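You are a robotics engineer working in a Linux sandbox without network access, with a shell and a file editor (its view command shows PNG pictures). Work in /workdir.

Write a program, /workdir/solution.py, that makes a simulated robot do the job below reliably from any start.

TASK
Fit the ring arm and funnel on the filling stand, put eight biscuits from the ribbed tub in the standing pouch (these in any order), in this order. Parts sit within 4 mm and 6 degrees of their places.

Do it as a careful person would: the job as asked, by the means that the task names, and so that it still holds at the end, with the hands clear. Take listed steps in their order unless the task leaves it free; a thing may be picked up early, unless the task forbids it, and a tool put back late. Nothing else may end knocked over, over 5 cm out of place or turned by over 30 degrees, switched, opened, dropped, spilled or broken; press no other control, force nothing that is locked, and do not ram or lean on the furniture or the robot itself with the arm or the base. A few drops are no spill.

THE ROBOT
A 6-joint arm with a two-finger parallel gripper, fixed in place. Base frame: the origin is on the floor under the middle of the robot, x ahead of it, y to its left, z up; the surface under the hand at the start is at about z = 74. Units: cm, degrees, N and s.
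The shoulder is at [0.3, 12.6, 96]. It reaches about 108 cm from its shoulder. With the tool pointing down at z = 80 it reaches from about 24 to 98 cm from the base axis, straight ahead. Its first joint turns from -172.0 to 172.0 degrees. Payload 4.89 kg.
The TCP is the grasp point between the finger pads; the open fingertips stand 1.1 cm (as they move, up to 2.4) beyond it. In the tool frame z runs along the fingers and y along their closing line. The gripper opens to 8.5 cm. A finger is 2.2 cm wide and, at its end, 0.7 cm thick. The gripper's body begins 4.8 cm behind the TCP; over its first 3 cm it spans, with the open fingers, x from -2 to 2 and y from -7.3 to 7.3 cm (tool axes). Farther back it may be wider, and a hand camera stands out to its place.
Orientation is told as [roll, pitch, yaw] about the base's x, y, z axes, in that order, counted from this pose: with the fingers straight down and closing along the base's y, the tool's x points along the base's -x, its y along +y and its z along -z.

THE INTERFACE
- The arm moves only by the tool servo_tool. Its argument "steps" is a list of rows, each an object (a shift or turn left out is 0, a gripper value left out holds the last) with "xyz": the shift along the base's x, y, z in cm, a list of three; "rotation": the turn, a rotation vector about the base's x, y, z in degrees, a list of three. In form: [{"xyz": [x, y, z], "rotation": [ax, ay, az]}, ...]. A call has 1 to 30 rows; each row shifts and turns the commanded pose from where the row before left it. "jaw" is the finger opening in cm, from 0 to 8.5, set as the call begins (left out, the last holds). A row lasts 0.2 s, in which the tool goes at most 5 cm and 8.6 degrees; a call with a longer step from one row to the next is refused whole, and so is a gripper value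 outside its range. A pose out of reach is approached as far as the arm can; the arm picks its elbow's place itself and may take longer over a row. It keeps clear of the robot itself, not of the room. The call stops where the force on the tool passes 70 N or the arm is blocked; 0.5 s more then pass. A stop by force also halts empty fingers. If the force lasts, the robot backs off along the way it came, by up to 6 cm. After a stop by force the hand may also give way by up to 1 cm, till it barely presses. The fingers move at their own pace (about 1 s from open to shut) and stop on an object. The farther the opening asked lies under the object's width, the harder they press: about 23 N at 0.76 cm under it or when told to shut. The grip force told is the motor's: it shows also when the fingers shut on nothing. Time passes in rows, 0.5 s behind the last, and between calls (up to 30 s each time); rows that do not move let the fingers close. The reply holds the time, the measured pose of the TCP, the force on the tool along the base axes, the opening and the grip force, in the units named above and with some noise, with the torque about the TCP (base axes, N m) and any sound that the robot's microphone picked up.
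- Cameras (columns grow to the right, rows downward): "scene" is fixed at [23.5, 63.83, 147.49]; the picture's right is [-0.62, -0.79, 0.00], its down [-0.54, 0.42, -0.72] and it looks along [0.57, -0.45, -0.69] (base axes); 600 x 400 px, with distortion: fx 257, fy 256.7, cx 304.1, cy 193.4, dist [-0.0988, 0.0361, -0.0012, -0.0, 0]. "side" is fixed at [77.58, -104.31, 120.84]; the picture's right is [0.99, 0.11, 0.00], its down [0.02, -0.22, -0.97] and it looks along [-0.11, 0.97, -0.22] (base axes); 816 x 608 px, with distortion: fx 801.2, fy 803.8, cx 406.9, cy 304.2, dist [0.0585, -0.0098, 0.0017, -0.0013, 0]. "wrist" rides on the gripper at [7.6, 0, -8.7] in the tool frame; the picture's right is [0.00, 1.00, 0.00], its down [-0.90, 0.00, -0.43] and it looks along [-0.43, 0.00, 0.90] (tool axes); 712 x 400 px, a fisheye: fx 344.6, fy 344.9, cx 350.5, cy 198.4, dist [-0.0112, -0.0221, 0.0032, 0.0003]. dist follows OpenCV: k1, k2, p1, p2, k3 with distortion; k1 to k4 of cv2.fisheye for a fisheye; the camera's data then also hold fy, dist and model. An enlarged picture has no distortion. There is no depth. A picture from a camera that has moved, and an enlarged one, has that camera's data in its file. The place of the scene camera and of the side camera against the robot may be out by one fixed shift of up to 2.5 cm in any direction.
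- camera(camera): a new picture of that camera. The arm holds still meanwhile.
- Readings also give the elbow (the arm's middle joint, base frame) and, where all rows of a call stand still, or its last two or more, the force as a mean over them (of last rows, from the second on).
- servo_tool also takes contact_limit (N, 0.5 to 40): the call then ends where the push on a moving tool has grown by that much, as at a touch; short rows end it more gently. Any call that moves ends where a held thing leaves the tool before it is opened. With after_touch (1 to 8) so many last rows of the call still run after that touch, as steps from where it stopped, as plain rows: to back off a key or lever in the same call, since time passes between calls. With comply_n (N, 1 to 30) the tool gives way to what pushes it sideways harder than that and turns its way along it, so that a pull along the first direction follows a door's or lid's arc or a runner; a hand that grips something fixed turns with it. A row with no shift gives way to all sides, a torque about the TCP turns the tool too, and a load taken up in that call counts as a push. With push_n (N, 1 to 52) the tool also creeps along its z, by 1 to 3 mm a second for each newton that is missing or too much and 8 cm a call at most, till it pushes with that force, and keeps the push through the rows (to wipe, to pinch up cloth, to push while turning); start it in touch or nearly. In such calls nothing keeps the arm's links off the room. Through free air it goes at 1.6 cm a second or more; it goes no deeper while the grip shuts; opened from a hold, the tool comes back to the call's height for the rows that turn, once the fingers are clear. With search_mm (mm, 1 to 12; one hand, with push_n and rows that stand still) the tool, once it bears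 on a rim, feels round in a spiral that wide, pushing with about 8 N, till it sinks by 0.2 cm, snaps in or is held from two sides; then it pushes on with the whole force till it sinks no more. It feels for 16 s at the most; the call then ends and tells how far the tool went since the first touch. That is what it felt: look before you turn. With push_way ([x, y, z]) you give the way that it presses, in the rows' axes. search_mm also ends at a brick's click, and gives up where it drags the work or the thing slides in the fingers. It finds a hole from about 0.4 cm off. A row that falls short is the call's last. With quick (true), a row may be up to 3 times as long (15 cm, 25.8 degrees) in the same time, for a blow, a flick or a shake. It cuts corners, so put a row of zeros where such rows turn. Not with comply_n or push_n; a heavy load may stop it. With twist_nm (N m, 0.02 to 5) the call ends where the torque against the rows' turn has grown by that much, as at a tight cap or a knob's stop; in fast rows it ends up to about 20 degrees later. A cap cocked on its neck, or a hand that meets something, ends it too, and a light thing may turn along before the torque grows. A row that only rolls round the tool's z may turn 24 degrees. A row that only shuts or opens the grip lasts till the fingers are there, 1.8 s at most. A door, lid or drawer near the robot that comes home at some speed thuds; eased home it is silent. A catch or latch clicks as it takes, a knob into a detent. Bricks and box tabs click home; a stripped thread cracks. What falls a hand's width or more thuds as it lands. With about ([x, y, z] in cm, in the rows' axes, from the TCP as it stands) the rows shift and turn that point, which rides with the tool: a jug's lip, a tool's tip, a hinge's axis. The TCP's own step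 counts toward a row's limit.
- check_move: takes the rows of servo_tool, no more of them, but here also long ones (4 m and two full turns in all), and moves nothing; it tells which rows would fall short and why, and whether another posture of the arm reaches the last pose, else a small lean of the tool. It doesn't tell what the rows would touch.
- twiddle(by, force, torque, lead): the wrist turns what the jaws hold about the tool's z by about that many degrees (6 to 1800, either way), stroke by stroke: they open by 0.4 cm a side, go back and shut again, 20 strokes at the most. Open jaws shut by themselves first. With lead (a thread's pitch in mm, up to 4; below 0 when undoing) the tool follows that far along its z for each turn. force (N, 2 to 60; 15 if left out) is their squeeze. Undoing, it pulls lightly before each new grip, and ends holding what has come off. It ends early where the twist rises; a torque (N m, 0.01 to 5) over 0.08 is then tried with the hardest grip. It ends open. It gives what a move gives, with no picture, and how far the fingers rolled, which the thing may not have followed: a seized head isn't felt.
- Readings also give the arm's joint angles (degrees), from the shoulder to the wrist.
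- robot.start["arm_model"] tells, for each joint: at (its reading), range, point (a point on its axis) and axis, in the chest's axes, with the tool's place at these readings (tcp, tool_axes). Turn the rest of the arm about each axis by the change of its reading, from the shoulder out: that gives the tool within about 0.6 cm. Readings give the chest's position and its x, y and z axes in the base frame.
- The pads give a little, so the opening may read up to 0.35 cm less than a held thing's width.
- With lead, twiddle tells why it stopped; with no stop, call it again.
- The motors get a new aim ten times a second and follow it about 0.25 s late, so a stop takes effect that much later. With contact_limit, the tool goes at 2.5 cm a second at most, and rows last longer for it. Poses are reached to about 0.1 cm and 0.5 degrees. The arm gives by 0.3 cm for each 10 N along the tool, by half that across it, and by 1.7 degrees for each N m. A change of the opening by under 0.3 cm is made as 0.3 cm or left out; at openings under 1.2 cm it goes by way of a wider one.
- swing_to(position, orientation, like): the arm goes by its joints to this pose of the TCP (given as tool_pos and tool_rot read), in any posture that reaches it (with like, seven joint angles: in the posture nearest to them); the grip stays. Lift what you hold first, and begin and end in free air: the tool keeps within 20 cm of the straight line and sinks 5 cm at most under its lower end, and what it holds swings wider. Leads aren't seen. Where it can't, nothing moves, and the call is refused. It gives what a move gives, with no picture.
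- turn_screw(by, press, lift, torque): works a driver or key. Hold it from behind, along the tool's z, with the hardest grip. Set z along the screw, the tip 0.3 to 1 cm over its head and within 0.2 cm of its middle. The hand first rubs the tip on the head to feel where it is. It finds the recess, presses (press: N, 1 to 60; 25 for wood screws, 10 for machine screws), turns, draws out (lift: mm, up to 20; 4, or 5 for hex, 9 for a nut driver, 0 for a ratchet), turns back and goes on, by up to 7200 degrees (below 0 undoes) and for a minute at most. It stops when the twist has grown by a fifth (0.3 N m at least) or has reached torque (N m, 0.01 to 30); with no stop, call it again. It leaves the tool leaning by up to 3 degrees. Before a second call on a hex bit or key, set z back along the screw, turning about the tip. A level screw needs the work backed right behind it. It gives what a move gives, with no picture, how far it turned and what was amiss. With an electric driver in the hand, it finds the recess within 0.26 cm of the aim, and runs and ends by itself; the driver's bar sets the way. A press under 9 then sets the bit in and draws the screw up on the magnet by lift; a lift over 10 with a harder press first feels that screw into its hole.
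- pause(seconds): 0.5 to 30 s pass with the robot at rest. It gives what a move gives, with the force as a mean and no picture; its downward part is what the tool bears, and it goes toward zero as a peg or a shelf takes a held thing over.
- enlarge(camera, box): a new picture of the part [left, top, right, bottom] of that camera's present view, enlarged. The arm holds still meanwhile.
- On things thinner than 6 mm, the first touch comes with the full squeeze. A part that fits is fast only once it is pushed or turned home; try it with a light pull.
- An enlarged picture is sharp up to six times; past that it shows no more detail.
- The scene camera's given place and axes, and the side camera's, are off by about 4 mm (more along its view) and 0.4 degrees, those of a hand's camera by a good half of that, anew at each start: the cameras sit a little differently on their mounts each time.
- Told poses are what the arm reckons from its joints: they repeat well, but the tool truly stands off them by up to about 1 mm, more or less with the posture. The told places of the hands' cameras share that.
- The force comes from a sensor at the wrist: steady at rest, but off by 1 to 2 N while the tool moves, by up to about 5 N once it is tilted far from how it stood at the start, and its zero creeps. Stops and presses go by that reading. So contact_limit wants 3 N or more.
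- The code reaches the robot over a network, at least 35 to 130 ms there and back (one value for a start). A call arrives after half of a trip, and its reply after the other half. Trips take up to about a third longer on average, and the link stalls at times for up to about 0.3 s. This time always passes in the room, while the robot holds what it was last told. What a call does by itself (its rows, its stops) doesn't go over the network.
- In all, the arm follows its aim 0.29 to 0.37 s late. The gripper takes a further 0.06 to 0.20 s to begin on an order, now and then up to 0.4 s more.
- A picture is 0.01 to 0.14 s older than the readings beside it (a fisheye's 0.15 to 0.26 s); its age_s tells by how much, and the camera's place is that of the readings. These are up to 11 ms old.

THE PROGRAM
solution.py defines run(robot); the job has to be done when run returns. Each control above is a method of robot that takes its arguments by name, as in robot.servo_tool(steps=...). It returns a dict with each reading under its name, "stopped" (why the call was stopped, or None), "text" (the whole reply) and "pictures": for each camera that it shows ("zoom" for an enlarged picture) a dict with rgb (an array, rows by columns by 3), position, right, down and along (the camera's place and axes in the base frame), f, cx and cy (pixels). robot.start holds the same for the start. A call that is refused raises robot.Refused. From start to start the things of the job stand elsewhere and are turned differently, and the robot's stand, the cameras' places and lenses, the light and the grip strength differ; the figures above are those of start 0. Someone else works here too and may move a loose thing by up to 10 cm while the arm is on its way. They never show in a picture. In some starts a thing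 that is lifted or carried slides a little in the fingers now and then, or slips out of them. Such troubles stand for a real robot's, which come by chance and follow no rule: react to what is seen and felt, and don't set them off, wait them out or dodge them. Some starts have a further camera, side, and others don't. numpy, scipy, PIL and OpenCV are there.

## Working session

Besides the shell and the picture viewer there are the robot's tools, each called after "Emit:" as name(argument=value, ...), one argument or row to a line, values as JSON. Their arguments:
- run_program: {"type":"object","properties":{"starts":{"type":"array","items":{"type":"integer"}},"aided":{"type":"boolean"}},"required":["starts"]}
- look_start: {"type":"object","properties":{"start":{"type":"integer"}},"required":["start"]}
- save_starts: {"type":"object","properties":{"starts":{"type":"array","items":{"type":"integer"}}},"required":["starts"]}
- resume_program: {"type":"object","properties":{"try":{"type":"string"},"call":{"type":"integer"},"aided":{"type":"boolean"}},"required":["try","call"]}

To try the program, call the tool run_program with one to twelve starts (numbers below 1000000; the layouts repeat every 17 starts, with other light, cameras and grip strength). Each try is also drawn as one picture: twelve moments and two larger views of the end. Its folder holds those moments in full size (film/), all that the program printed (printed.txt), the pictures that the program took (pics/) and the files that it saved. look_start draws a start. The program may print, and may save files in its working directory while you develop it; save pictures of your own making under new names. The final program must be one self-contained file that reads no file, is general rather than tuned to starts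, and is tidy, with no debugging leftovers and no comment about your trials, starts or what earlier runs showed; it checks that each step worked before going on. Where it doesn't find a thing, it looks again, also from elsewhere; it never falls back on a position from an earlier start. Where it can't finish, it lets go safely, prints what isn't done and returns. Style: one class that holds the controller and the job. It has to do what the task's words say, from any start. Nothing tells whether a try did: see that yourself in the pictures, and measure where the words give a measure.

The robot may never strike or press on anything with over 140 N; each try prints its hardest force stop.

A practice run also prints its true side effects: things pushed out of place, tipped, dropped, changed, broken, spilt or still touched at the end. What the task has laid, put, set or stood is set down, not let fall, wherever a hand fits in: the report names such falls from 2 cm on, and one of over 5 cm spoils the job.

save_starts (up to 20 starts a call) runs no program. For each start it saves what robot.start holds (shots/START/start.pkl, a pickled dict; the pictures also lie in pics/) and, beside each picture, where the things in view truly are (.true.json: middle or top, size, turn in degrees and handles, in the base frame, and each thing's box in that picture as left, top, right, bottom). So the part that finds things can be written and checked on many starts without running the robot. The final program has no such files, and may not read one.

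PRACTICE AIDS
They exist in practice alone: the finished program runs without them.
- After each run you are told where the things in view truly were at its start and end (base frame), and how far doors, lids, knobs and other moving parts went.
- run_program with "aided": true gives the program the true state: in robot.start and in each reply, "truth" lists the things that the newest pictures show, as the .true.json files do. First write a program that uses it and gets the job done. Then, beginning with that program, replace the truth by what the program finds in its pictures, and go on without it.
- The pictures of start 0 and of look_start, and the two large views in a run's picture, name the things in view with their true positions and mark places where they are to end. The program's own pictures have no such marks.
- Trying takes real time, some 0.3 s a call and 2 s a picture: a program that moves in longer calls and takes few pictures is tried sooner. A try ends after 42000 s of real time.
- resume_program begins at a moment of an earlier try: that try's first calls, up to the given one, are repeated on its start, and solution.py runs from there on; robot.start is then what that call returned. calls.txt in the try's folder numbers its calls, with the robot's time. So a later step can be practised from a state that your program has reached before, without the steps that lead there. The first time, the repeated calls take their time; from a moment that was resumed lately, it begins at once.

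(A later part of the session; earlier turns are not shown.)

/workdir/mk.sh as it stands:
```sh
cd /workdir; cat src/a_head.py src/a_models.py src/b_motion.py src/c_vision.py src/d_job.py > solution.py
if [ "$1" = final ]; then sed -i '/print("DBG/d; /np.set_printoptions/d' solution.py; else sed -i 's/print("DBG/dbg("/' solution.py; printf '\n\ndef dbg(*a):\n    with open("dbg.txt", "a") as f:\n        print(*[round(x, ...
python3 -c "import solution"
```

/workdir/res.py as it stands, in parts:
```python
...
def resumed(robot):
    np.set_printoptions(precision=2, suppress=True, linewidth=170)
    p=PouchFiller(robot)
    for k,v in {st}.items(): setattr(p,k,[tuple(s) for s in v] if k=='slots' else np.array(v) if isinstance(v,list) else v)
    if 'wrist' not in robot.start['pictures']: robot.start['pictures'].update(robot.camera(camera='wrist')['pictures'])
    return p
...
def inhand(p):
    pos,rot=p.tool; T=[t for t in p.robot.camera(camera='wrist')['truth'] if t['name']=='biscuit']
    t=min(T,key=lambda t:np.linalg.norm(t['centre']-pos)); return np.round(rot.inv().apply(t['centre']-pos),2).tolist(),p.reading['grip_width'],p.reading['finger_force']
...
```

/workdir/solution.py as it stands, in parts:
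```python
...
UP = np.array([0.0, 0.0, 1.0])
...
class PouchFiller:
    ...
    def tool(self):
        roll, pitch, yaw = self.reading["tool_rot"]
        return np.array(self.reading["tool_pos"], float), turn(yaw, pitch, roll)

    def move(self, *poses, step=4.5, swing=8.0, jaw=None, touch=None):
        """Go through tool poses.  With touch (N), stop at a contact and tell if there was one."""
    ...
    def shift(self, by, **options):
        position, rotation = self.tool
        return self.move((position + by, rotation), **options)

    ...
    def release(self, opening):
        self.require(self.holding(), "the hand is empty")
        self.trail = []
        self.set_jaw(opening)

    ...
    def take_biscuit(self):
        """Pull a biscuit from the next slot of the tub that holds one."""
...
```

Emit:
run_program(
  starts=[43,44,45,46,50,51,55,56,57,58,59,60],
)

```text
start 43: the program ran to its end; ended at 637 s after 325 calls; force stops 0; side effects: none; picture: runs/047_start43/film.png
truly, at the start (base frame, cm): ring arm middle [48.1, 22.4, 75.9], turned 77.0 degrees; wide funnel middle [67.7, 45.8, 78.3], turned -106.0 degrees; biscuit middle [88.4, -1.7, 76.3], turned -46.0 degrees; standing pouch middle [67.9, 19.8, 82.0]; biscuit middle [81.0, 0.5, 76.3], turned -46.0 degrees; biscuit middle [89.8, 8.5, 76.4], turned -45.0 degrees; biscuit middle [86.3, 6.4, 76.3], turned -56.0 degrees; biscuit middle [91.4, 1.1, 76.3], turned -46.0 degrees; biscuit middle [85.0, -3.9, 76.3], turned -57.0 degrees; biscuit middle [84.0, 3.0, 76.4], turned -45.0 degrees; biscuit middle [93.8, 4.3, 76.3], turned -57.0 degrees
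truly, at the end (base frame, cm): ring arm middle [69.7, 21.6, 95.2], turned -45.0 degrees; wide funnel middle [67.8, 19.9, 95.1], turned -105.0 degrees; biscuit middle [69.0, 21.9, 77.0], turned -45.0 degrees; standing pouch middle [67.5, 20.2, 82.1]; biscuit middle [67.8, 22.1, 76.8], turned -49.0 degrees; biscuit middle [66.9, 22.1, 77.0], turned -49.0 degrees; biscuit middle [65.6, 22.2, 76.9], turned -5.0 degrees; biscuit middle [67.6, 19.2, 75.2], turned 37.0 degrees; biscuit middle [70.0, 18.4, 76.1], turned -9.0 degrees; biscuit middle [69.3, 18.6, 75.6], turned 61.0 degrees; biscuit middle [65.2, 20.9, 76.5], turned -29.0 degrees; ring rest middle [48.0, 26.9, 75.0], turned -51.0 degrees; leaflet middle [100.3, 29.6, 87.3], turned -45.0 degrees; ribbed tub middle [87.7, 2.4, 75.1], turned -47.0 degrees
truly, parts that move: light switch rocker turns from -7 (shut) to 7 (open) degrees: 7 at the start, 7 to 7 on the way, 7 at the end

start 44: the program ran to its end; ended at 653 s after 325 calls; force stops 0; side effects: none; picture: runs/047_start44/film.png
truly, at the start (base frame, cm): ring arm middle [47.4, 27.9, 76.4], turned -53.0 degrees; wide funnel middle [69.7, 42.9, 78.3], turned 146.0 degrees; biscuit middle [80.8, -9.8, 76.3], turned -55.0 degrees; standing pouch middle [71.4, 16.3, 82.0]; biscuit middle [87.0, -4.6, 76.3], turned -44.0 degrees; biscuit middle [85.2, 2.8, 76.4], turned -43.0 degrees; biscuit middle [79.5, -2.9, 76.4], turned -43.0 degrees; biscuit middle [89.2, -1.3, 76.3], turned -55.0 degrees; biscuit middle [81.7, 0.6, 76.3], turned -54.0 degrees; biscuit middle [76.6, -5.6, 76.3], turned -44.0 degrees; biscuit middle [84.1, -7.4, 76.3], turned -44.0 degrees; ring rest middle [47.3, 27.8, 75.0], turned -53.0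 degrees
truly, at the end (base frame, cm): ring arm middle [73.3, 18.1, 95.2], turned -45.0 degrees; wide funnel middle [71.4, 16.2, 95.2], turned 146.0 degrees; biscuit middle [71.3, 18.5, 76.7], turned -39.0 degrees; standing pouch middle [71.4, 17.0, 82.1]; biscuit middle [71.6, 15.8, 75.1], turned -52.0 degrees; biscuit middle [69.5, 17.7, 75.5], turned -25.0 degrees; biscuit middle [71.2, 15.6, 77.0], turned -14.0 degrees; biscuit middle [72.2, 18.6, 76.8], turned -49.0 degrees; biscuit middle [73.4, 15.4, 75.7], turned -30.0 degrees; biscuit middle [69.6, 18.8, 76.1], turned -22.0 degrees; biscuit middle [73.7, 15.3, 76.5], turned -11.0 degrees; leaflet middle [101.7, 25.6, 87.3], turned -48.0 degrees; ribbed tub middle [83.3, -3.4, 75.1], turned -45.0 degrees; ring rest middle [47.3, 27.8, 75.0], turned -53.0 degrees
truly, parts that move: light switch rocker turns from -7 (shut) to 7 (open) degrees: 7 at the start, 7 to 7 on the way, 7 at the end

start 45: the program ran to its end; ended at 665 s after 333 calls; force stops 0; side effects: none; picture: runs/047_start45/film.png
truly, at the start (base frame, cm): ring arm middle [50.3, 33.8, 76.4], turned -13.0 degrees; wide funnel middle [65.3, 50.9, 78.3], turned -144.0 degrees; biscuit middle [83.8, 9.1, 76.3], turned -69.0 degrees; standing pouch middle [71.4, 23.3, 82.0]; biscuit middle [87.7, 10.4, 76.4], turned -59.0 degrees; biscuit middle [84.0, 0.8, 76.3], turned -59.0 degrees; biscuit middle [90.6, 5.3, 76.3], turned -70.0 degrees; biscuit middle [77.3, 4.6, 76.3], turned -59.0 degrees; biscuit middle [80.2, -0.6, 76.3], turned -70.0 degrees; biscuit middle [87.5, 2.8, 76.3], turned -59.0 degrees; biscuit middle [80.8, 6.4, 76.4], turned -59.0 degrees
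truly, at the end (base frame, cm): ring arm middle [73.3, 25.1, 95.2], turned -45.0 degrees; wide funnel middle [71.4, 23.2, 95.2], turned -147.0 degrees; biscuit middle [72.4, 25.9, 77.1], turned -28.0 degrees; standing pouch middle [71.1, 23.7, 82.1]; biscuit middle [72.7, 24.9, 76.8], turned -29.0 degrees; biscuit middle [69.2, 25.3, 75.4], turned -37.0 degrees; biscuit middle [71.8, 22.9, 75.2], turned -53.0 degrees; biscuit middle [69.5, 24.4, 76.2], turned -49.0 degrees; biscuit middle [73.1, 22.4, 75.9], turned -12.0 degrees; biscuit middle [73.5, 22.0, 76.4], turned -86.0 degrees; biscuit middle [69.8, 23.8, 76.7], turned -41.0 degrees; leaflet middle [97.0, 32.0, 87.3], turned -46.0 degrees; ribbed tub middle [84.3, 4.9, 75.1], turned -60.0 degrees; ring rest middle [50.3, 33.6, 75.0], turned -13.0 degrees
truly, parts that move: light switch rocker turns from -7 (shut) to 7 (open) degrees: 7 at the start, 7 to 7 on the way, 7 at the end

start 46: the program ran to its end; ended at 701 s after 335 calls; force stops 0; side effects: fill biscuit broken; fill biscuit broken; fill biscuit broken; picture: runs/047_start46/film.png
truly, at the start (base frame, cm): ring arm middle [48.3, 25.9, 76.5], turned 94.0 degrees; wide funnel middle [66.9, 46.8, 78.3], turned 155.0 degrees; biscuit middle [84.8, 0.6, 76.4], turned -59.0 degrees; standing pouch middle [71.4, 16.3, 82.0]; biscuit middle [81.3, -1.2, 76.3], turned -59.0 degrees; biscuit middle [84.1, -6.4, 76.3], turned -70.0 degrees; biscuit middle [94.6, -0.5, 76.3], turned -70.0 degrees; biscuit middle [91.8, 4.5, 76.4], turned -59.0 degrees; biscuit middle [91.5, -3.1, 76.3], turned -59.0 degrees; biscuit middle [88.0, -5.1, 76.3], turned -59.0 degrees; biscuit middle [87.8, 3.3, 76.3], turned -70.0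 degrees
truly, at the end (base frame, cm): ring arm middle [73.2, 18.1, 95.2], turned -45.0 degrees; wide funnel middle [71.5, 16.4, 95.2], turned 156.0 degrees; biscuit middle [72.1, 16.2, 75.2], turned -35.0 degrees; standing pouch middle [71.0, 16.7, 82.1]; biscuit middle [68.8, 18.6, 76.2], turned -104.0 degrees; biscuit middle [69.7, 17.1, 75.5], turned -33.0 degrees; biscuit middle [69.0, 18.6, 75.7], turned -70.0 degrees; biscuit middle [73.0, 15.3, 75.6], turned -16.0 degrees; biscuit middle [72.0, 18.2, 76.7], turned -35.0 degrees; biscuit middle [71.0, 15.9, 76.5], turned 1.0 degrees; biscuit middle [73.5, 15.1, 76.3], turned 5.0 degrees; leaflet middle [98.2, 26.7, 87.3], turned -42.0 degrees; ring rest middle [50.5, 24.8, 75.0], turned -47.0 degrees; ribbed tub middle [88.3, -1.0, 75.1], turned -61.0 degrees
truly, parts that move: light switch rocker turns from -7 (shut) to 7 (open) degrees: 7 at the start, 7 to 7 on the way, 7 at the end

start 50: the program ran to its end; ended at 97 s after 62 calls; force stops 0; side effects: fill pouch was pushed out of place; picture: runs/047_start50/film.png
truly, at the start (base frame, cm): ring arm middle [41.3, 26.2, 76.4], turned -47.0 degrees; wide funnel middle [59.0, 44.2, 78.3], turned -21.0 degrees; biscuit middle [81.4, -3.8, 76.3], turned -53.0 degrees; standing pouch middle [64.3, 16.3, 82.0]; biscuit middle [80.9, 3.7, 76.4], turned -53.0 degrees; biscuit middle [74.5, -8.0, 76.3], turned -64.0 degrees; biscuit middle [77.1, 2.1, 76.3], turned -64.0 degrees; biscuit middle [74.4, -0.9, 76.4], turned -53.0 degrees; biscuit middle [71.1, -3.1, 76.3], turned -53.0 degrees; biscuit middle [84.2, -1.0, 76.3], turned -64.0 degrees; biscuit middle [78.2, -6.2, 76.3], turned -53.0 degrees; ring rest middle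 [44.0, 29.6, 75.0], turned -72.0 degrees
truly, at the end (base frame, cm): ring arm middle [66.2, 18.1, 95.2], turned -45.0 degrees; wide funnel middle [58.5, 43.7, 78.3], turned -21.0 degrees; biscuit middle [81.4, -3.8, 76.3], turned -53.0 degrees; standing pouch middle [54.2, 8.0, 81.2]; biscuit middle [80.9, 3.7, 76.4], turned -53.0 degrees; biscuit middle [74.5, -8.0, 76.3], turned -64.0 degrees; biscuit middle [77.1, 2.1, 76.3], turned -64.0 degrees; biscuit middle [74.4, -0.9, 76.4], turned -53.0 degrees; biscuit middle [71.1, -3.1, 76.3], turned -53.0 degrees; biscuit middle [84.2, -1.0, 76.3], turned -64.0 degrees; biscuit middle [78.2, -6.2, 76.3], turned -53.0 degrees; ring rest middle [44.0, 29.6, 75.0], turned -72.0 degrees; leaflet middle [93.4, 26.2, 87.3], turned -41.0 degrees
truly, parts that move: light switch rocker turns from -7 (shut) to 7 (open) degrees: 7 at the start, 7 to 7 on the way, 7 at the end
fit the funnel: stopped in row 5: the held thing left the tool; the commanded pose is now the measured one

start 51: the program ran to its end; ended at 675 s after 333 calls; force stops 0; side effects: fill biscuit broken; fill biscuit broken; picture: runs/047_start51/film.png
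truly, at the start (base frame, cm): ring arm middle [45.0, 25.7, 75.9], turned 36.0 degrees; wide funnel middle [66.8, 44.3, 78.3], turned -45.0 degrees; biscuit middle [84.8, -2.7, 76.4], turned -83.0 degrees; standing pouch middle [67.9, 12.7, 82.0]; biscuit middle [81.5, -9.6, 76.3], turned -83.0 degrees; biscuit middle [76.8, -3.5, 76.4], turned -83.0 degrees; biscuit middle [85.3, -8.5, 76.3], turned -94.0 degrees; biscuit middle [77.5, -10.0, 76.3], turned -83.0 degrees; biscuit middle [73.4, -9.7, 76.3], turned -94.0 degrees; biscuit middle [80.7, -2.2, 76.3], turned -93.0 degrees; biscuit middle [72.8, -3.7, 76.3], turned -83.0 degrees
truly, at the end (base frame, cm): ring arm middle [69.7, 14.5, 95.2], turned -45.0 degrees; wide funnel middle [67.8, 12.8, 95.2], turned -45.0 degrees; biscuit middle [69.5, 14.9, 77.0], turned -36.0 degrees; standing pouch middle [67.7, 13.3, 82.0]; biscuit middle [67.9, 13.9, 75.5], turned -103.0 degrees; biscuit middle [66.5, 14.6, 75.7], turned -74.0 degrees; biscuit middle [65.6, 15.1, 75.3], turned -149.0 degrees; biscuit middle [69.9, 11.7, 75.2], turned 47.0 degrees; biscuit middle [70.2, 12.0, 75.9], turned -29.0 degrees; biscuit middle [68.5, 11.7, 76.1], turned -7.0 degrees; biscuit middle [68.6, 11.6, 76.7], turned -87.0 degrees; leaflet middle [94.8, 25.7, 87.3], turned -39.0 degrees; ribbed tub middle [79.4, -6.3, 75.1], turned -84.0 degrees; ring rest middle [45.1, 23.2, 75.0], turned -50.0 degrees
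truly, parts that move: light switch rocker turns from -7 (shut) to 7 (open) degrees: 7 at the start, 7 to 7 on the way, 7 at the end

start 55: the program ran to its end; ended at 672 s after 320 calls; force stops 0; side effects: none; picture: runs/047_start55/film.png
truly, at the start (base frame, cm): ring arm middle [47.7, 16.5, 76.0], turned 146.0 degrees; wide funnel middle [68.0, 34.4, 78.3], turned 128.0 degrees; biscuit middle [88.0, -8.9, 76.3], turned -31.0 degrees; standing pouch middle [67.9, 5.7, 82.0]; biscuit middle [90.2, -5.5, 76.3], turned -31.0 degrees; biscuit middle [82.5, -5.5, 76.4], turned -31.0 degrees; biscuit middle [83.9, -1.6, 76.3], turned -42.0 degrees; biscuit middle [85.2, -11.9, 76.3], turned -42.0 degrees; biscuit middle [80.2, -8.7, 76.3], turned -31.0 degrees; biscuit middle [86.8, 1.3, 76.4], turned -31.0 degrees; biscuit middle [91.7, -1.8, 76.3], turned -42.0 degrees; ring rest middle [44.3, 16.9, 75.0], turned -42.0 degrees
truly, at the end (base frame, cm): ring arm middle [69.7, 7.5, 95.3], turned -45.0 degrees; wide funnel middle [67.8, 5.8, 95.2], turned 133.0 degrees; biscuit middle [67.0, 7.9, 76.4], turned -52.0 degrees; standing pouch middle [67.9, 6.4, 82.1]; biscuit middle [67.1, 6.1, 75.6], turned -84.0 degrees; biscuit middle [66.1, 6.9, 76.5], turned -45.0 degrees; biscuit middle [69.9, 5.8, 75.6], turned -43.0 degrees; biscuit middle [70.5, 4.9, 75.2], turned -83.0 degrees; biscuit middle [70.5, 5.0, 76.3], turned -17.0 degrees; biscuit middle [65.5, 8.0, 75.2], turned -53.0 degrees; biscuit middle [68.0, 8.2, 76.6], turned -54.0 degrees; ribbed tub middle [86.3, -5.2, 75.1], turned -32.0 degrees; leaflet middle [98.3, 16.4, 87.3], turned -46.0 degrees; ring rest middle [44.3, 16.9, 75.0], turned -42.0 degrees
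truly, parts that move: light switch rocker turns from -7 (shut) to 7 (open) degrees: 7 at the start, 7 to 7 on the way, 7 at the end

start 56: the program ran to its end; ended at 101 s after 62 calls; force stops 0; side effects: fill pouch was pushed out of place; picture: runs/047_start56/film.png
truly, at the start (base frame, cm): ring arm middle [41.6, 30.8, 75.8], turned 37.0 degrees; wide funnel middle [65.7, 44.7, 78.3], turned -168.0 degrees; biscuit middle [68.8, -5.8, 76.4], turned -48.0 degrees; standing pouch middle [64.3, 16.3, 82.0]; biscuit middle [72.9, -10.8, 76.3], turned -49.0 degrees; biscuit middle [76.0, -8.2, 76.3], turned -49.0 degrees; biscuit middle [74.9, -0.7, 76.4], turned -48.0 degrees; biscuit middle [69.4, -12.8, 76.3], turned -60.0 degrees; biscuit middle [78.6, -5.1, 76.3], turned -60.0 degrees; biscuit middle [71.2, -2.6, 76.3], turned -59.0 degrees; biscuit middle [65.6, -8.2, 76.3], turned -49.0 degrees; ring rest middle [44.0, 24.2, 75.0], turned -45.0 degrees
truly, at the end (base frame, cm): ring arm middle [66.2, 18.1, 95.2], turned -45.0 degrees; wide funnel middle [64.5, 43.3, 78.3], turned -169.0 degrees; biscuit middle [68.8, -5.8, 76.4], turned -48.0 degrees; standing pouch middle [54.4, 7.8, 81.2]; biscuit middle [72.9, -10.8, 76.3], turned -49.0 degrees; biscuit middle [76.0, -8.2, 76.3], turned -49.0 degrees; biscuit middle [74.9, -0.7, 76.4], turned -48.0 degrees; biscuit middle [69.4, -12.8, 76.3], turned -60.0 degrees; biscuit middle [78.6, -5.1, 76.3], turned -60.0 degrees; biscuit middle [71.2, -2.6, 76.3], turned -59.0 degrees; biscuit middle [65.6, -8.2, 76.3], turned -49.0 degrees; ring rest middle [44.0, 24.2, 75.0], turned -45.0 degrees; leaflet middle [91.8, 21.4, 87.3], turned -53.0 degrees
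truly, parts that move: light switch rocker turns from -7 (shut) to 7 (open) degrees: 7 at the start, 7 to 7 on the way, 7 at the end
fit the funnel: stopped in row 5: the held thing left the tool; the commanded pose is now the measured one

start 57: the program ran to its end; ended at 110 s after 61 calls; force stops 0; side effects: fill pouch was pushed out of place; picture: runs/047_start57/film.png
truly, at the start (base frame, cm): ring arm middle [46.1, 22.5, 76.0], turned 153.0 degrees; wide funnel middle [55.1, 40.2, 78.3], turned -45.0 degrees; biscuit middle [65.3, -11.8, 76.3], turned -43.0 degrees; standing pouch middle [60.8, 12.7, 82.0]; biscuit middle [69.6, -16.0, 76.3], turned -54.0 degrees; biscuit middle [77.9, -7.4, 76.3], turned -54.0 degrees; biscuit middle [68.2, -9.1, 76.4], turned -43.0 degrees; biscuit middle [70.4, -5.6, 76.3], turned -54.0 degrees; biscuit middle [73.8, -3.3, 76.4], turned -43.0 degrees; biscuit middle [75.7, -10.7, 76.3], turned -43.0 degrees; biscuit middle [72.9, -13.6, 76.3], turned -43.0 degrees
truly, at the end (base frame, cm): ring arm middle [62.7, 14.5, 95.2], turned -45.0 degrees; wide funnel middle [51.4, 33.0, 78.3], turned -44.0 degrees; biscuit middle [65.3, -11.8, 76.3], turned -43.0 degrees; standing pouch middle [53.8, 1.5, 81.2]; biscuit middle [69.6, -16.0, 76.3], turned -54.0 degrees; biscuit middle [77.9, -7.4, 76.3], turned -54.0 degrees; biscuit middle [68.2, -9.1, 76.4], turned -43.0 degrees; biscuit middle [70.4, -5.6, 76.3], turned -54.0 degrees; biscuit middle [73.8, -3.3, 76.4], turned -43.0 degrees; biscuit middle [75.7, -10.7, 76.3], turned -43.0 degrees; biscuit middle [72.9, -13.6, 76.3], turned -43.0 degrees; ring rest middle [42.8, 21.8, 75.0], turned -23.0 degrees; leaflet middle [90.2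, 23.5, 87.3], turned -42.0 degrees
truly, parts that move: light switch rocker turns from -7 (shut) to 7 (open) degrees: 7 at the start, 7 to 7 on the way, 7 at the end
fit the funnel: the fingers closed to 0.00 cm

start 58: the program ran to its end; ended at 109 s after 65 calls; force stops 0; side effects: fill pouch was pushed out of place; picture: runs/047_start58/film.png
truly, at the start (base frame, cm): ring arm middle [37.6, 16.6, 76.5], turned -11.0 degrees; wide funnel middle [58.9, 35.8, 78.3], turned -59.0 degrees; biscuit middle [71.6, -2.8, 76.4], turned -49.0 degrees; standing pouch middle [60.8, 12.7, 82.0]; biscuit middle [78.8, -5.3, 76.3], turned -50.0 degrees; biscuit middle [74.1, 0.4, 76.3], turned -60.0 degrees; biscuit middle [72.1, -9.8, 76.3], turned -61.0 degrees; biscuit middle [75.7, -7.8, 76.3], turned -50.0 degrees; biscuit middle [77.8, 2.2, 76.4], turned -49.0 degrees; biscuit middle [68.4, -5.2, 76.3], turned -50.0 degrees; biscuit middle [81.4, -2.3, 76.3], turned -61.0 degrees; ring rest middle [40.2, 20.0, 75.0], turned -60.0 degrees
truly, at the end (base frame, cm): ring arm middle [62.7, 14.5, 95.2], turned -45.0 degrees; wide funnel middle [58.7, 35.9, 78.3], turned -48.0 degrees; biscuit middle [71.6, -2.8, 76.4], turned -49.0 degrees; standing pouch middle [52.5, 2.8, 81.2]; biscuit middle [78.8, -5.3, 76.3], turned -50.0 degrees; biscuit middle [74.1, 0.4, 76.3], turned -60.0 degrees; biscuit middle [72.1, -9.8, 76.3], turned -61.0 degrees; biscuit middle [75.7, -7.8, 76.3], turned -50.0 degrees; biscuit middle [77.8, 2.2, 76.4], turned -49.0 degrees; biscuit middle [68.4, -5.2, 76.3], turned -50.0 degrees; biscuit middle [81.4, -2.3, 76.3], turned -61.0 degrees; ring rest middle [40.2, 20.0, 75.0], turned -60.0 degrees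; leaflet middle [90.2, 20.0, 87.3], turned -49.0 degrees; ribbed tub middle [75.3, -3.8, 75.1], turned -51.0 degrees
truly, parts that move: light switch rocker turns from -7 (shut) to 7 (open) degrees: 7 at the start, 7 to 7 on the way, 7 at the end
fit the funnel: stopped in row 5: the held thing left the tool; the commanded pose is now the measured one

start 59: the program ran to its end; ended at 683 s after 336 calls; force stops 0; side effects: none; picture: runs/047_start59/film.png
truly, at the start (base frame, cm): ring arm middle [59.8, 24.0, 76.1], turned -63.0 degrees; wide funnel middle [72.5, 39.5, 78.3], turned 153.0 degrees; biscuit middle [82.6, -1.5, 76.4], turned -54.0 degrees; standing pouch middle [78.5, 16.3, 82.0]; biscuit middle [79.2, -3.6, 76.3], turned -55.0 degrees; biscuit middle [89.2, 3.0, 76.4], turned -54.0 degrees; biscuit middle [82.5, -8.5, 76.3], turned -66.0 degrees; biscuit middle [92.4, -1.8, 76.3], turned -66.0 degrees; biscuit middle [86.2, -6.8, 76.3], turned -55.0 degrees; biscuit middle [89.6, -4.6, 76.3], turned -55.0 degrees; biscuit middle [85.4, 1.5, 76.3], turned -65.0 degrees
truly, at the end (base frame, cm): ring arm middle [80.3, 18.1, 95.2], turned -45.0 degrees; wide funnel middle [78.5, 16.2, 95.2], turned 154.0 degrees; biscuit middle [79.3, 18.8, 76.7], turned -20.0 degrees; standing pouch middle [79.0, 17.5, 82.1]; biscuit middle [78.8, 16.5, 75.3], turned -90.0 degrees; biscuit middle [77.8, 18.3, 76.1], turned -22.0 degrees; biscuit middle [76.6, 18.3, 75.2], turned -116.0 degrees; biscuit middle [81.1, 15.9, 75.5], turned 42.0 degrees; biscuit middle [76.8, 20.1, 76.9], turned -28.0 degrees; biscuit middle [81.6, 16.1, 76.0], turned 127.0 degrees; biscuit middle [80.3, 17.8, 76.5], turned -49.0 degrees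; leaflet middle [107.8, 28.2, 87.3], turned -46.0 degrees; ribbed tub middle [86.2, -2.7, 75.1], turned -56.0 degrees; ring rest middle [57.5, 26.7, 75.0], turned -47.0 degrees

start 60: the program ran to its end; ended at 664 s after 327 calls; force stops 0; side effects: none; picture: runs/047_start60/film.png
truly, at the start (base frame, cm): ring arm middle [48.1, 22.4, 75.9], turned 77.0 degrees; wide funnel middle [67.7, 45.8, 78.3], turned -106.0 degrees; biscuit middle [88.4, -1.7, 76.3], turned -46.0 degrees; standing pouch middle [67.9, 19.8, 82.0]; biscuit middle [81.0, 0.5, 76.3], turned -46.0 degrees; biscuit middle [89.8, 8.5, 76.4], turned -45.0 degrees; biscuit middle [86.3, 6.4, 76.3], turned -56.0 degrees; biscuit middle [91.4, 1.1, 76.3], turned -46.0 degrees; biscuit middle [85.0, -3.9, 76.3], turned -57.0 degrees; biscuit middle [84.0, 3.0, 76.4], turned -45.0 degrees; biscuit middle [93.8, 4.3, 76.3], turned -57.0 degrees
truly, at the end (base frame, cm): ring arm middle [69.7, 21.6, 95.2], turned -45.0 degrees; wide funnel middle [67.9, 19.9, 95.2], turned -105.0 degrees; biscuit middle [69.3, 22.5, 77.1], turned -30.0 degrees; standing pouch middle [68.3, 20.8, 82.1]; biscuit middle [69.8, 19.1, 75.2], turned -59.0 degrees; biscuit middle [69.5, 21.5, 76.8], turned -27.0 degrees; biscuit middle [66.9, 19.9, 76.7], turned -13.0 degrees; biscuit middle [66.0, 21.6, 75.6], turned 25.0 degrees; biscuit middle [70.4, 19.2, 75.8], turned -13.0 degrees; biscuit middle [70.4, 19.9, 76.5], turned -56.0 degrees; biscuit middle [66.7, 22.3, 75.1], turned -112.0 degrees; ring rest middle [48.0, 26.9, 75.0], turned -51.0 degrees; leaflet middle [100.3, 29.6, 87.3], turned -45.0 degrees; ribbed tub middle [87.7, 2.4, 75.1], turned -47.0 degrees
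truly, parts that move: light switch rocker turns from -7 (shut) to 7 (open) degrees: 7 at the start, 7 to 7 on the way, 7 at the end
```

```bash
cd /workdir; for s in 43 44 45 46 51 55 59 60; do echo $s $(grep -A1 "^ tub" runs/047_start$s/dbg.txt | grep grasp | awk '{printf "%s/%s ", $2,$3}'); done; for s in 46 51; do grep "^ tub" runs/047_start$s/dbg.txt; cat runs/047_start$s/printed.txt | cut -c1-300; done; for s in 50 56 57 58; do grep -v state runs/047_start$s/dbg.txt | tail -4; tail -8 runs/047_start$s/calls.txt | tr '\n' ';'; echo; done
```

```text
43 0.68/20.4 0.65/20.0 0.68/20.9 0.68/21.0 0.65/19.9 0.68/20.5 0.68/20.5 0.65/20.3
44 0.65/20.5 0.65/19.0 0.68/20.7 0.65/20.6 0.6/19.2 0.65/20.2 0.68/20.5 0.65/19.9
45 0.68/33.0 0.65/32.9 0.65/32.6 0.65/32.1 0.65/32.9 0.65/32.5 0.59/32.9 0.65/32.3
46 0.51/33.0 0.54/32.7 0.61/34.7 0.48/32.5 0.51/32.6 0.54/33.9 0.48/33.1 0.54/33.2
51 0.56/36.0 0.53/35.7 0.53/35.0 0.56/35.7 0.56/35.6 0.47/35.0 0.53/35.6 0.56/35.3
55 0.59/36.2 0.59/36.2 0.65/37.0 0.56/36.0 0.56/36.0 0.59/36.5 0.59/36.4 0.59/35.9
59 0.65/26.9 0.65/27.0 0.68/27.5 0.65/27.5 0.61/26.9 0.65/26.8 0.61/26.8 0.65/26.8
60 0.59/25.9 0.59/26.0 0.64/26.5 0.59/25.5 0.56/24.5 0.59/25.4 0.64/26.2 0.59/25.2
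 tub [ 88.15  -0.71  74.     0.     0.   -60.14] 0.68 0.61 (-3.2, 6.1) 0.3
 tub [ 88.16  -0.74  74.     0.     0.   -60.52] 0.82 0.69 (-3.2, 2.03) -0.7
 tub [ 88.14  -0.72  74.     0.     0.   -60.35] 0.82 0.72 (-3.2, -2.03) 0.3
 tub [ 88.18  -0.71  74.     0.     0.   -60.27] 0.74 0.62 (-3.2, -6.1) -0.1
 tub [ 88.22  -0.98  74.     0.     0.   -60.16] 0.81 0.83 (3.2, 6.1) -0.7
 tub [ 88.26  -0.94  74.     0.     0.   -60.33] 0.69 0.93 (3.2, 2.03) 0.1
 tub [ 88.23  -0.94  74.     0.     0.   -60.41] 0.73 0.92 (3.2, -2.03) -0.1
 tub [ 88.29  -0.93  74.     0.     0.   -60.48] 0.78 0.83 (3.2, -6.1) -0.8
 tub [ 79.25  -6.02  74.     0.     0.   -84.36] 0.67 0.64 (-3.2, 6.1) 0.2
 tub [ 79.25  -6.05  74.     0.     0.   -84.29] 0.81 0.76 (-3.2, 2.03) -0.4
 tub [ 79.23  -6.03  74.     0.     0.   -84.06] 0.8 0.74 (-3.2, -2.03) 0.3
 tub [ 79.27  -6.01  74.     0.     0.   -84.09] 0.73 0.64 (-3.2, -6.1) -0.2
 tub [ 79.27  -6.26  74.     0.     0.   -84.18] 0.78 0.83 (3.2, 6.1) -0.8
 tub [ 79.31  -6.27  74.     0.     0.   -84.28] 0.7 0.89 (3.2, 2.03) -0.1
 tub [ 79.27  -6.27  74.     0.     0.   -84.31] 0.74 0.9 (3.2, -2.03) -0.1
 tub [ 79.33  -6.24  74.     0.     0.   -84.22] 0.78 0.83 (3.2, -6.1) -0.8
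 seated [ 0.05 -0.02 -0.02  0.23 -0.39  0.09] 0.66
 step fit the funnel 82.9
 grasp 0.39 20.8
 trouble stopped in row 5: the held thing left the tool; the commanded pose is now the measured one 96.2 [54.4  39.77 87.31] 0.0 19.8 None True
55 89.5 s servo_tool;56 90.5 s pause;57 90.5 s enlarge;58 93.2 s servo_tool;59 94.7 s servo_tool;60 96.2 s servo_tool;61 97.2 s pause;62 97.3 s camera;
 seated [ 0.04 -0.05 -0.02  0.11 -0.17 -0.1 ] 0.65
 step fit the funnel 86.5
 grasp 0.21 27.9
 trouble stopped in row 5: the held thing left the tool; the commanded pose is now the measured one 100.2 [61.26 40.11 87.32] 0.0 28.3 None True
55 93.0 s servo_tool;56 94.1 s pause;57 94.1 s enlarge;58 96.9 s servo_tool;59 98.5 s servo_tool;60 100.2 s servo_tool;61 101.3 s pause;62 101.3 s camera;
 seated [ 0.03 -0.    0.03  0.74 -0.71  0.18] 0.62
 step fit the funnel 95.4
 grasp 0.0 29.5
 trouble the fingers closed to 0.00 cm 108.5 [50.67 35.77 83.35] 0.0 29.5 None True
54 99.7 s enlarge;55 102.8 s servo_tool;56 103.9 s pause;57 104.1 s enlarge;58 107.0 s servo_tool;59 108.5 s servo_tool;60 109.6 s pause;61 109.8 s camera;
 seated [ 0.   -0.01  0.04  0.31 -0.64 -0.15] 0.62
 step fit the funnel 93.6
 grasp 0.24 18.8
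 trouble stopped in row 5: the held thing left the tool; the commanded pose is now the measured one 107.6 [54.54 31.4  87.39] 0.0 17.8 None True
58 100.5 s servo_tool;59 101.5 s pause;60 101.7 s enlarge;61 104.5 s servo_tool;62 106.0 s servo_tool;63 107.6 s servo_tool;64 108.7 s pause;65 108.8 s camera;
```

```bash
cd /workdir; for d in runs/03[4-9]_* runs/04[0-2]_*; do echo "== $d"; sed -n '/^def inhand/,$p' $d/solution.py | tail -n +4 | head -28 | cut -c1-200 | (if [ $d = runs/040_start51 -o $d = runs/042_start30 -o $d = runs/037_start51 ]; then cat; else head -0; fi); cat $d/printed.txt | cut -c1-220 | head -14; done; grep -A1 "^ tub" runs/033_start46/dbg.txt | grep grasp | tr '\n' ' '; grep -n "GENTLE" runs/033_start46/solution.py
```

```text
== runs/034_start51
231.6 ([0.34, 0.09, -3.37], 0.56, 9.4)
235.4 ([4.22, -1.21, -10.24], 0.28, 0.1)
stopped in row 1: the held thing left the tool; the commanded pose is now the measured one 236.2
== runs/035_start51
231.7 ([0.37, 0.06, -3.43], 0.43, 33.8)
235.5 ([0.34, 0.02, -3.39], 0.43, 33.8)
237.1 ([0.36, -0.01, -3.36], 0.43, 34.2)
238.7 ([0.27, 0.0, -3.42], 0.43, 33.9)
240.9 ([0.3, 0.05, -3.36], 0.43, 34.1)
242.9 ([0.29, 0.01, -3.4], 0.43, 34.0)
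244.5 ([0.3, 0.03, -3.35], 0.43, 34.3)
246.1 ([0.34, 0.06, -3.48], 0.43, 34.5)
247.7 ([0.35, 0.02, -3.37], 0.43, 33.8)
249.3 ([0.34, -0.05, -3.32], 0.43, 34.4)
251.4 ([0.35, -0.04, -3.45], 0.43, 34.8)
== runs/036_start30
one 2.86>0.4: 0.54/10.2 t1.3 10.2 | 2.79>0.35: 0.48/37.7 t2.0 37.4 | 2.79>0.3: 0.48/13.3 t1.3 13.5 | 2.79>0.25: 0.48/13.2 t1.5 13.7 | 2.79>0.2: 0.44/37.6 t2.2 37.6
one 2.01>0.4: 0.44/5.8 t1.3 5.6 | 2.01>0.35: 0.44/37.7 t1.7 37.2 | 2.01>0.3: 0.44/13.2 t1.3 12.8 | 2.01>0.25: 0.44/13.4 t1.3 13.5 | 2.01>0.2: 0.44/37.4 t2.0 37.4
one 1.29>0.4: 0.44/5.5 t1.2 5.4 | 1.29>0.35: 0.44/37.2 t1.5 37.3 | 1.29>0.3: 0.44/13.2 t1.3 13.2 | 1.29>0.25: 0.44/12.8 t1.1 13.7 | 1.29>0.2: 0.44/37.2 t1.3 37.1
still6 2.79>0.4: 0.44/5.3 t2.3 5.8 | 2.79>0.35: 0.44/37.3 t2.3 36.7 | 2.79>0.3: 0.44/12.9 t2.5 13.3 | 2.79>0.25: 0.44/13.1 t2.3 13.6 | 2.79>0.2: 0.44/37.1 t2.5 36.8
still6 2.01>0.4: 0.44/5.5 t2.3 5.0 | 2.01>0.35: 0.44/37.1 t2.9 37.4 | 2.01>0.3: 0.44/13.1 t2.3 13.5 | 2.01>0.25: 0.44/13.7 t2.4 13.1 | 2.01>0.2: 0.44/36.9 t2.3 37.2
still6 1.29>0.4: 0.44/5.7 t2.1 5.5 | 1.29>0.35: 0.44/37.1 t2.9 37.0 | 1.29>0.3: 0.44/13.5 t2.3 12.4 | 1.29>0.25: 0.44/13.1 t2.1 13.3 | 1.29>0.2: 0.44/37.1 t2.3 37.3
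wobble2 2.79>0.4: 0.44/6.1 t1.5 6.1 | 2.79>0.35: 0.44/37.3 t2.2 36.7 | 2.79>0.3: 0.44/13.8 t1.6 14.0 | 2.79>0.25: 0.44/13.4 t1.7 13.0 | 2.79>0.2: 0.44/37.0 t2.1 37.2
wobble2 2.01>0.4: 0.44/5.4 t1.5 5.6 | 2.01>0.35: 0.44/37.3 t1.9 37.4 | 2.01>0.3: 0.44/13.2 t1.5 13.4 | 2.01>0.25: 0.44/13.5 t1.5 13.2 | 2.01>0.2: 0.44/37.3 t1.5 37.3
wobble2 1.29>0.4: 0.44/4.9 t1.3 5.8 | 1.29>0.35: 0.44/37.2 t1.4 37.3 | 1.29>0.3: 0.44/13.1 t1.3 13.4 | 1.29>0.25: 0.44/13.4 t1.3 13.8 | 1.29>0.2: 0.44/37.3 t1.5 37.0
wobble8 2.79>0.4: 0.44/5.7 t2.9 5.6 | 2.79>0.35: 0.44/36.7 t3.1 37.4 | 2.79>0.3: 0.44/13.2 t2.9 13.0 | 2.79>0.25: 0.44/13.0 t2.9 12.9 | 2.79>0.2: 0.44/36.9 t2.9 38.0
wobble8 2.01>0.4: 0.44/5.4 t2.7 5.1 | 2.01>0.35: 0.44/37.3 t3.1 37.4 | 2.01>0.3: 0.44/13.4 t2.7 13.0 | 2.01>0.25: 0.44/13.0 t2.7 13.7 | 2.01>0.2: 0.44/37.4 t2.7 37.4
wobble8 1.29>0.4: 0.44/5.7 t2.5 5.6 | 1.29>0.35: 0.44/36.9 t2.6 37.1 | 1.29>0.3: 0.44/13.3 t2.5 13.0 | 1.29>0.25: 0.44/13.3 t2.7 12.7 | 1.29>0.2: 0.44/36.9 t2.5 37.1
== runs/037_start51
def run(robot):
    p=resumed(robot); p.set_jaw(0); p.set_jaw(2.8); p.take_biscuit(); print(p.reading['clock'],inhand(p))
    for w in p.route()[::-1]+p.route()[1:]:
        try: p.move(w,step=4)
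        except RuntimeError as e: print(e, p.reading['clock']); return
        print(p.reading['clock'],inhand(p))
234.9 ([0.37, 0.01, -3.43], 0.43, 34.2)
238.7 ([0.36, -0.02, -3.43], 0.43, 34.4)
240.3 ([0.34, 0.02, -3.51], 0.43, 33.7)
242.1 ([0.33, -0.03, -3.46], 0.43, 34.8)
244.2 ([0.33, 0.01, -3.48], 0.43, 33.5)
246.2 ([0.28, 0.08, -3.48], 0.43, 33.9)
247.9 ([0.31, 0.1, -3.43], 0.4, 34.0)
249.4 ([0.25, 0.09, -3.47], 0.4, 33.7)
== runs/038_start51
air (2.8,) 2.85>0.52:0.53/0 2.79>0.49:0.43/0 2.85>0.46:0.47/0 2.76>0.43:0.31/0 2.85>0.4:0.47/0 2.79>0.37:0.37/0 2.76>0.34:0.37/0 2.85>0.31:0.31/0 2.79>0.28:0.25/0 2.85>0.25:0.25/0 2.76>0.22:0.12/0 2.85>0.19:0.25/0 2.76>0
air (0, 2.8) 2.79>0.52:0.59/0 2.79>0.49:0.4/0 2.79>0.46:0.4/0 2.79>0.43:0.4/0 2.79>0.4:0.4/0 2.79>0.37:0.4/0 2.79>0.34:0.4/0 2.79>0.31:0.4/0 2.79>0.28:0.19/0 2.79>0.25:0.19/0 2.79>0.22:0.19/0 2.79>0.19:0.19/0 2.79>0.16:0
bis (2.8,) 2.79>0.52:0.59/0 2.79>0.49:0.56/7 2.79>0.46:0.56/7 2.79>0.43:0.56/6 2.79>0.4:0.56/6 2.79>0.37:0.43/34 2.79>0.34:0.4/34 2.79>0.31:0.4/34 2.79>0.28:0.4/12 2.79>0.25:0.37/33 2.79>0.22:0.37/34 2.79>0.19:0.37/33 2.
bis (0, 2.8) 2.79>0.52:0.59/0 2.79>0.49:0.4/4 2.79>0.46:0.4/4 2.79>0.43:0.4/5 2.79>0.4:0.4/4 2.79>0.37:0.37/34 2.79>0.34:0.37/33 2.79>0.31:0.37/34 2.79>0.28:0.4/11 2.79>0.25:0.37/33 2.79>0.22:0.37/33 2.79>0.19:0.37/34 2.
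bis (0, 2.9) 2.88>0.52:0.59/0 2.88>0.49:0.4/5 2.88>0.46:0.4/5 2.88>0.43:0.4/4 2.88>0.4:0.4/4 2.88>0.37:0.37/34 2.88>0.34:0.37/34 2.88>0.31:0.37/33 2.88>0.28:0.4/12 2.88>0.25:0.37/34 2.88>0.22:0.37/34 2.88>0.19:0.37/33 2.
bis (0, 2.8, 0.8) 0.81>0.52:0.53/0 0.81>0.49:0.4/3 0.81>0.46:0.43/0 0.81>0.43:0.4/4 0.81>0.4:0.4/4 0.81>0.37:0.4/8 0.81>0.34:0.37/33 0.81>0.31:0.37/34 0.81>0.28:0.4/11 0.81>0.25:0.37/34 0.81>0.22:0.37/33 0.81>0.19:0.37/3
bis () 0.37>0.52:0.4/1 0.4>0.49:0.4/1 0.4>0.46:0.4/4 0.4>0.43:0.4/4 0.4>0.4:0.4/8 0.4>0.37:0.4/8 0.4>0.34:0.4/8 0.4>0.31:0.4/8 0.4>0.28:0.4/15 0.4>0.25:0.4/15 0.4>0.22:0.4/15 0.4>0.19:0.4/16 0.4>0.16:0.37/33
== runs/039_start51
0.48:0.47/35 0.33:0.43/34 | 0.48:0.47/6 0.3:0.43/34 | 0.48:0.43/5 0.27:0.43/34 | 0.48:0.43/5 0.24:0.4/34 | 0.48:0.43/5 0.21:0.4/34 | 0.5:0.59/0 0.4:0.4/4 0.3:0.4/34 0.2:0.4/34 
0.48:0.56/6 0.33:0.43/34 | 0.48:0.4/5 0.3:0.4/34 | 0.48:0.4/4 0.27:0.4/34 | 0.48:0.4/5 0.24:0.37/34 | 0.48:0.4/4 0.21:0.37/33 | 0.5:0.59/0 0.4:0.4/4 0.3:0.37/34 0.2:0.37/33 
0.48:0.47/6 0.33:0.43/34 | 0.48:0.43/5 0.3:0.43/34 | 0.48:0.43/5 0.27:0.43/34 | 0.48:0.43/5 0.24:0.4/34 | 0.48:0.43/5 0.21:0.4/34 | 0.5:0.59/0 0.4:0.43/4 0.3:0.4/34 0.2:0.4/34 
0.48:0.56/7 0.33:0.47/34 | 0.48:0.47/6 0.3:0.43/34 | 0.48:0.47/5 0.27:0.43/34 | 0.48:0.43/5 0.24:0.43/34 | 0.48:0.43/5 0.21:0.4/34 | 0.5:0.59/0 0.4:0.43/4 0.3:0.43/35 0.2:0.43/34 
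0.48:0.53/7 0.33:0.43/34 | 0.48:0.4/4 0.3:0.4/33 | 0.48:0.4/5 0.27:0.37/34 | 0.48:0.37/4 0.24:0.37/33 | 0.48:0.37/4 0.21:0.37/33 | 0.5:0.59/0 0.4:0.43/0 0.3:0.43/0 0.2:0.37/34 
== runs/040_start51
def run(robot):
    p=resumed(robot); p.set_jaw(0); p.set_jaw(2.8)
    def grasp(*a):
        out=[]
        for dz in (0,-.5,-.5,-.5):
            p.shift(dz*UP); p.set_jaw(.45); r=p.reading; out.append(f"z{p.tool[0][2]-74:.1f}:{r['grip_width']}/{r['finger_force']:.0f}"); p.set_jaw(2.8)
        p.shift(.5*UP)
        for j in (.285,.285,.275,.295,0):
            p.set_jaw(j); r=p.reading; out.append(f"{j}:{r['grip_width']}/{r['finger_force']:.0f}"); p.set_jaw(2.8)
        print('| '.join(out))
    p.grasp=grasp
    for n in range(7):
        p.take_biscuit(); p.route=lambda:[]
z5.8:0.56/6| z5.3:0.65/8| z4.8:0.68/8| z4.4:0.68/8| 0.285:0.56/36| 0.285:0.53/13| 0.275:0.53/13| 0.295:0.53/13| 0:0.53/36
z5.9:0.56/7| z5.3:0.68/8| z4.8:0.71/9| z4.4:0.65/29| 0.285:0.59/14| 0.285:0.59/14| 0.275:0.59/14| 0.295:0.59/14| 0:0.53/35
z5.8:0.53/6| z5.3:0.65/8| z4.8:0.71/10| z4.4:0.71/28| 0.285:0.68/15| 0.285:0.68/15| 0.275:0.68/15| 0.295:0.68/14| 0:0.59/36
z5.8:0.56/6| z5.3:0.65/7| z4.8:0.68/8| z4.4:0.68/8| 0.285:0.53/35| 0.285:0.53/14| 0.275:0.53/13| 0.295:0.53/13| 0:0.53/35
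z5.8:0.56/6| z5.2:0.65/8| z4.8:0.71/9| z4.4:0.65/28| 0.285:0.59/14| 0.285:0.59/14| 0.275:0.59/14| 0.295:0.59/14| 0:0.53/36
z5.8:0.47/5| z5.3:0.65/7| z4.8:0.71/9| z4.4:0.68/28| 0.285:0.65/14| 0.285:0.59/14| 0.275:0.59/15| 0.295:0.59/14| 0:0.56/36
z5.8:0.56/6| z5.2:0.68/8| z4.8:0.68/8| z4.4:0.59/34| 0.285:0.56/14| 0.285:0.59/14| 0.275:0.59/14| 0.295:0.59/14| 0:0.56/36
== runs/041_start30
0.54/39 [-0.9, 0.4, 0.2] None up 0.54/39 None
0.51/38 [-0.5, 0.7, 0.5] None up 0.48/38 None
0.61/40 [-0.6, 0.5, 0.5] None up 0.61/39 None
0.51/39 [0.0, 0.9, 0.4] None up 0.51/38 None
0.51/38 [-0.2, 0.4, 0.2] None up 0.48/38 None
0.61/40 [-0.4, 0.6, 0.4] None up 0.61/40 None
0.61/39 [-0.4, 0.9, 0.7] None up 0.61/38 None
0.51/38 [-0.4, 0.4, 0.6] None up 0.48/38 None
== runs/042_start30
0.54/38 [-0.8, 0.4, 0.1] None up 0.51/38 None
0.48/38 [-0.4, 0.6, 0.4] None up 0.48/38 None
0.54/39 [-0.5, 0.5, 0.4] None up 0.54/38 None
0.48/38 [0.1, 0.5, 0.2] None up 0.48/37 None
0.48/37 [-0.1, 1.1, 0.5] None up 0.48/37 None
0.54/39 [-0.4, 0.9, 0.3] None up 0.51/38 None
0.54/39 [-0.5, 1.0, 0.8] None up 0.54/38 None
0.51/38 [-0.5, 0.8, 0.3] None up 0.48/38 None
 grasp 0.44 32.4  grasp 0.54 8.5  grasp 0.54 9.2  grasp 0.54 9.8  grasp 0.54 9.3  grasp 0.48 33.0  grasp 0.41 31.7  grasp 0.54 8.4 133:GENTLE = 0.41                               # jaws told to shut would crack a biscuit
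755:        self.grasp(0.3, 1.1, GENTLE)
```

```bash
cd /workdir; sh mk.sh; python3 res.py 047_start46 "biscuit 1"; cat >> solution.py <<'EOF'
def run(robot):
    p=resumed(robot)
    sj=p.set_jaw
    def set_jaw(o):
        sj(o); r=p.reading
        if o==0: print(r['grip_width'],r['finger_force'],r['contact_force'],r.get('heard'),round(p.tool[0][2]-74,2),end=' ')
    p.set_jaw=set_jaw
    for n in range(8):
        p.take_biscuit(); p.route=lambda:[]
        print(p.reading.get('heard'),inhand(p))
        p.move(p.trail[0],step=1.5); p.release(2.8); p.shift(5*UP)
EOF
```

```text
 step put biscuit 1 in 185.1 call 89
```

Emit:
resume_program(
  try="047_start46",
  call=89,
  aided=true,
)

```text
start 46: the program ran to its end; ended at 295 s after 90 calls; force stops 0; side effects: fill biscuit broken; fill biscuit broken; fill biscuit broken; fill pouch was pushed out of place; picture: runs/048_start46/film.png
truly, at the start (base frame, cm): ring arm middle [48.3, 25.9, 76.5], turned 94.0 degrees; wide funnel middle [66.9, 46.8, 78.3], turned 155.0 degrees; biscuit middle [84.8, 0.6, 76.4], turned -59.0 degrees; standing pouch middle [71.4, 16.3, 82.0]; biscuit middle [81.3, -1.2, 76.3], turned -59.0 degrees; biscuit middle [84.1, -6.4, 76.3], turned -70.0 degrees; biscuit middle [94.6, -0.5, 76.3], turned -70.0 degrees; biscuit middle [91.8, 4.5, 76.4], turned -59.0 degrees; biscuit middle [91.5, -3.1, 76.3], turned -59.0 degrees; biscuit middle [88.0, -5.1, 76.3], turned -59.0 degrees; biscuit middle [87.8, 3.3, 76.3], turned -70.0 degrees
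truly, at the end (base frame, cm): ring arm middle [73.2, 18.1, 95.2], turned -45.0 degrees; wide funnel middle [71.5, 16.4, 95.2], turned 156.0 degrees; biscuit middle [91.7, 4.4, 76.3], turned -58.0 degrees; standing pouch middle [65.9, 42.3, 76.8]; biscuit middle [87.8, 3.3, 76.2], turned -73.0 degrees; biscuit middle [84.8, 0.5, 76.4], turned -58.0 degrees; biscuit middle [81.2, -1.3, 76.2], turned -60.0 degrees; biscuit middle [94.5, -0.5, 76.3], turned -71.0 degrees; biscuit middle [91.5, -3.1, 76.2], turned -59.0 degrees; biscuit middle [87.9, -5.1, 76.2], turned -60.0 degrees; biscuit middle [84.1, -6.4, 76.3], turned -71.0 degrees; ribbed tub middle [88.3, -1.0, 75.1], turned -61.0 degrees; leaflet middle [98.2, 26.7, 87.3], turned -42.0 degrees; tea towel middle [109.9, -28.7, 76.3], its own corners [[107.1, -17.1, 77.4], [100.3, -26.5, 74.1], [112.8, -32.5, 79.8], [121.2, -26.4, 74.5]], 26% lying open
truly, parts that move: light switch rocker turns from -7 (shut) to 7 (open) degrees: 7 at the start, 7 to 7 on the way, 7 at the end
0.51 33.3 [0.8, -1.0, 0.6] None 5.07 None ([0.18, 0.02, -2.61], 0.48, 32.5)
0.51 33.3 [0.4, -1.2, -0.4] None 5.08 None ([0.31, 0.03, -2.64], 0.51, 33.0)
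0.61 34.2 [0.6, 0.0, 0.3] None 5.12 None ([0.21, 0.02, -2.61], 0.54, 33.7)
0.48 32.7 [0.7, 0.0, 0.3] None 5.11 None ([0.29, 0.01, -2.76], 0.44, 32.7)
0.51 33.2 [0.9, -0.7, 0.1] None 5.09 None ([0.35, 0.05, -2.63], 0.48, 32.8)
0.54 34.1 [0.3, -0.8, -0.1] None 5.1 None ([0.39, 0.01, -2.74], 0.51, 33.8)
0.48 33.0 [0.1, -1.0, 0.6] None 5.18 None ([0.39, 0.04, -2.8], 0.44, 32.2)
0.51 33.5 [0.5, -0.3, -0.3] None 5.12 None ([0.38, 0.05, -2.67], 0.51, 33.6)
```

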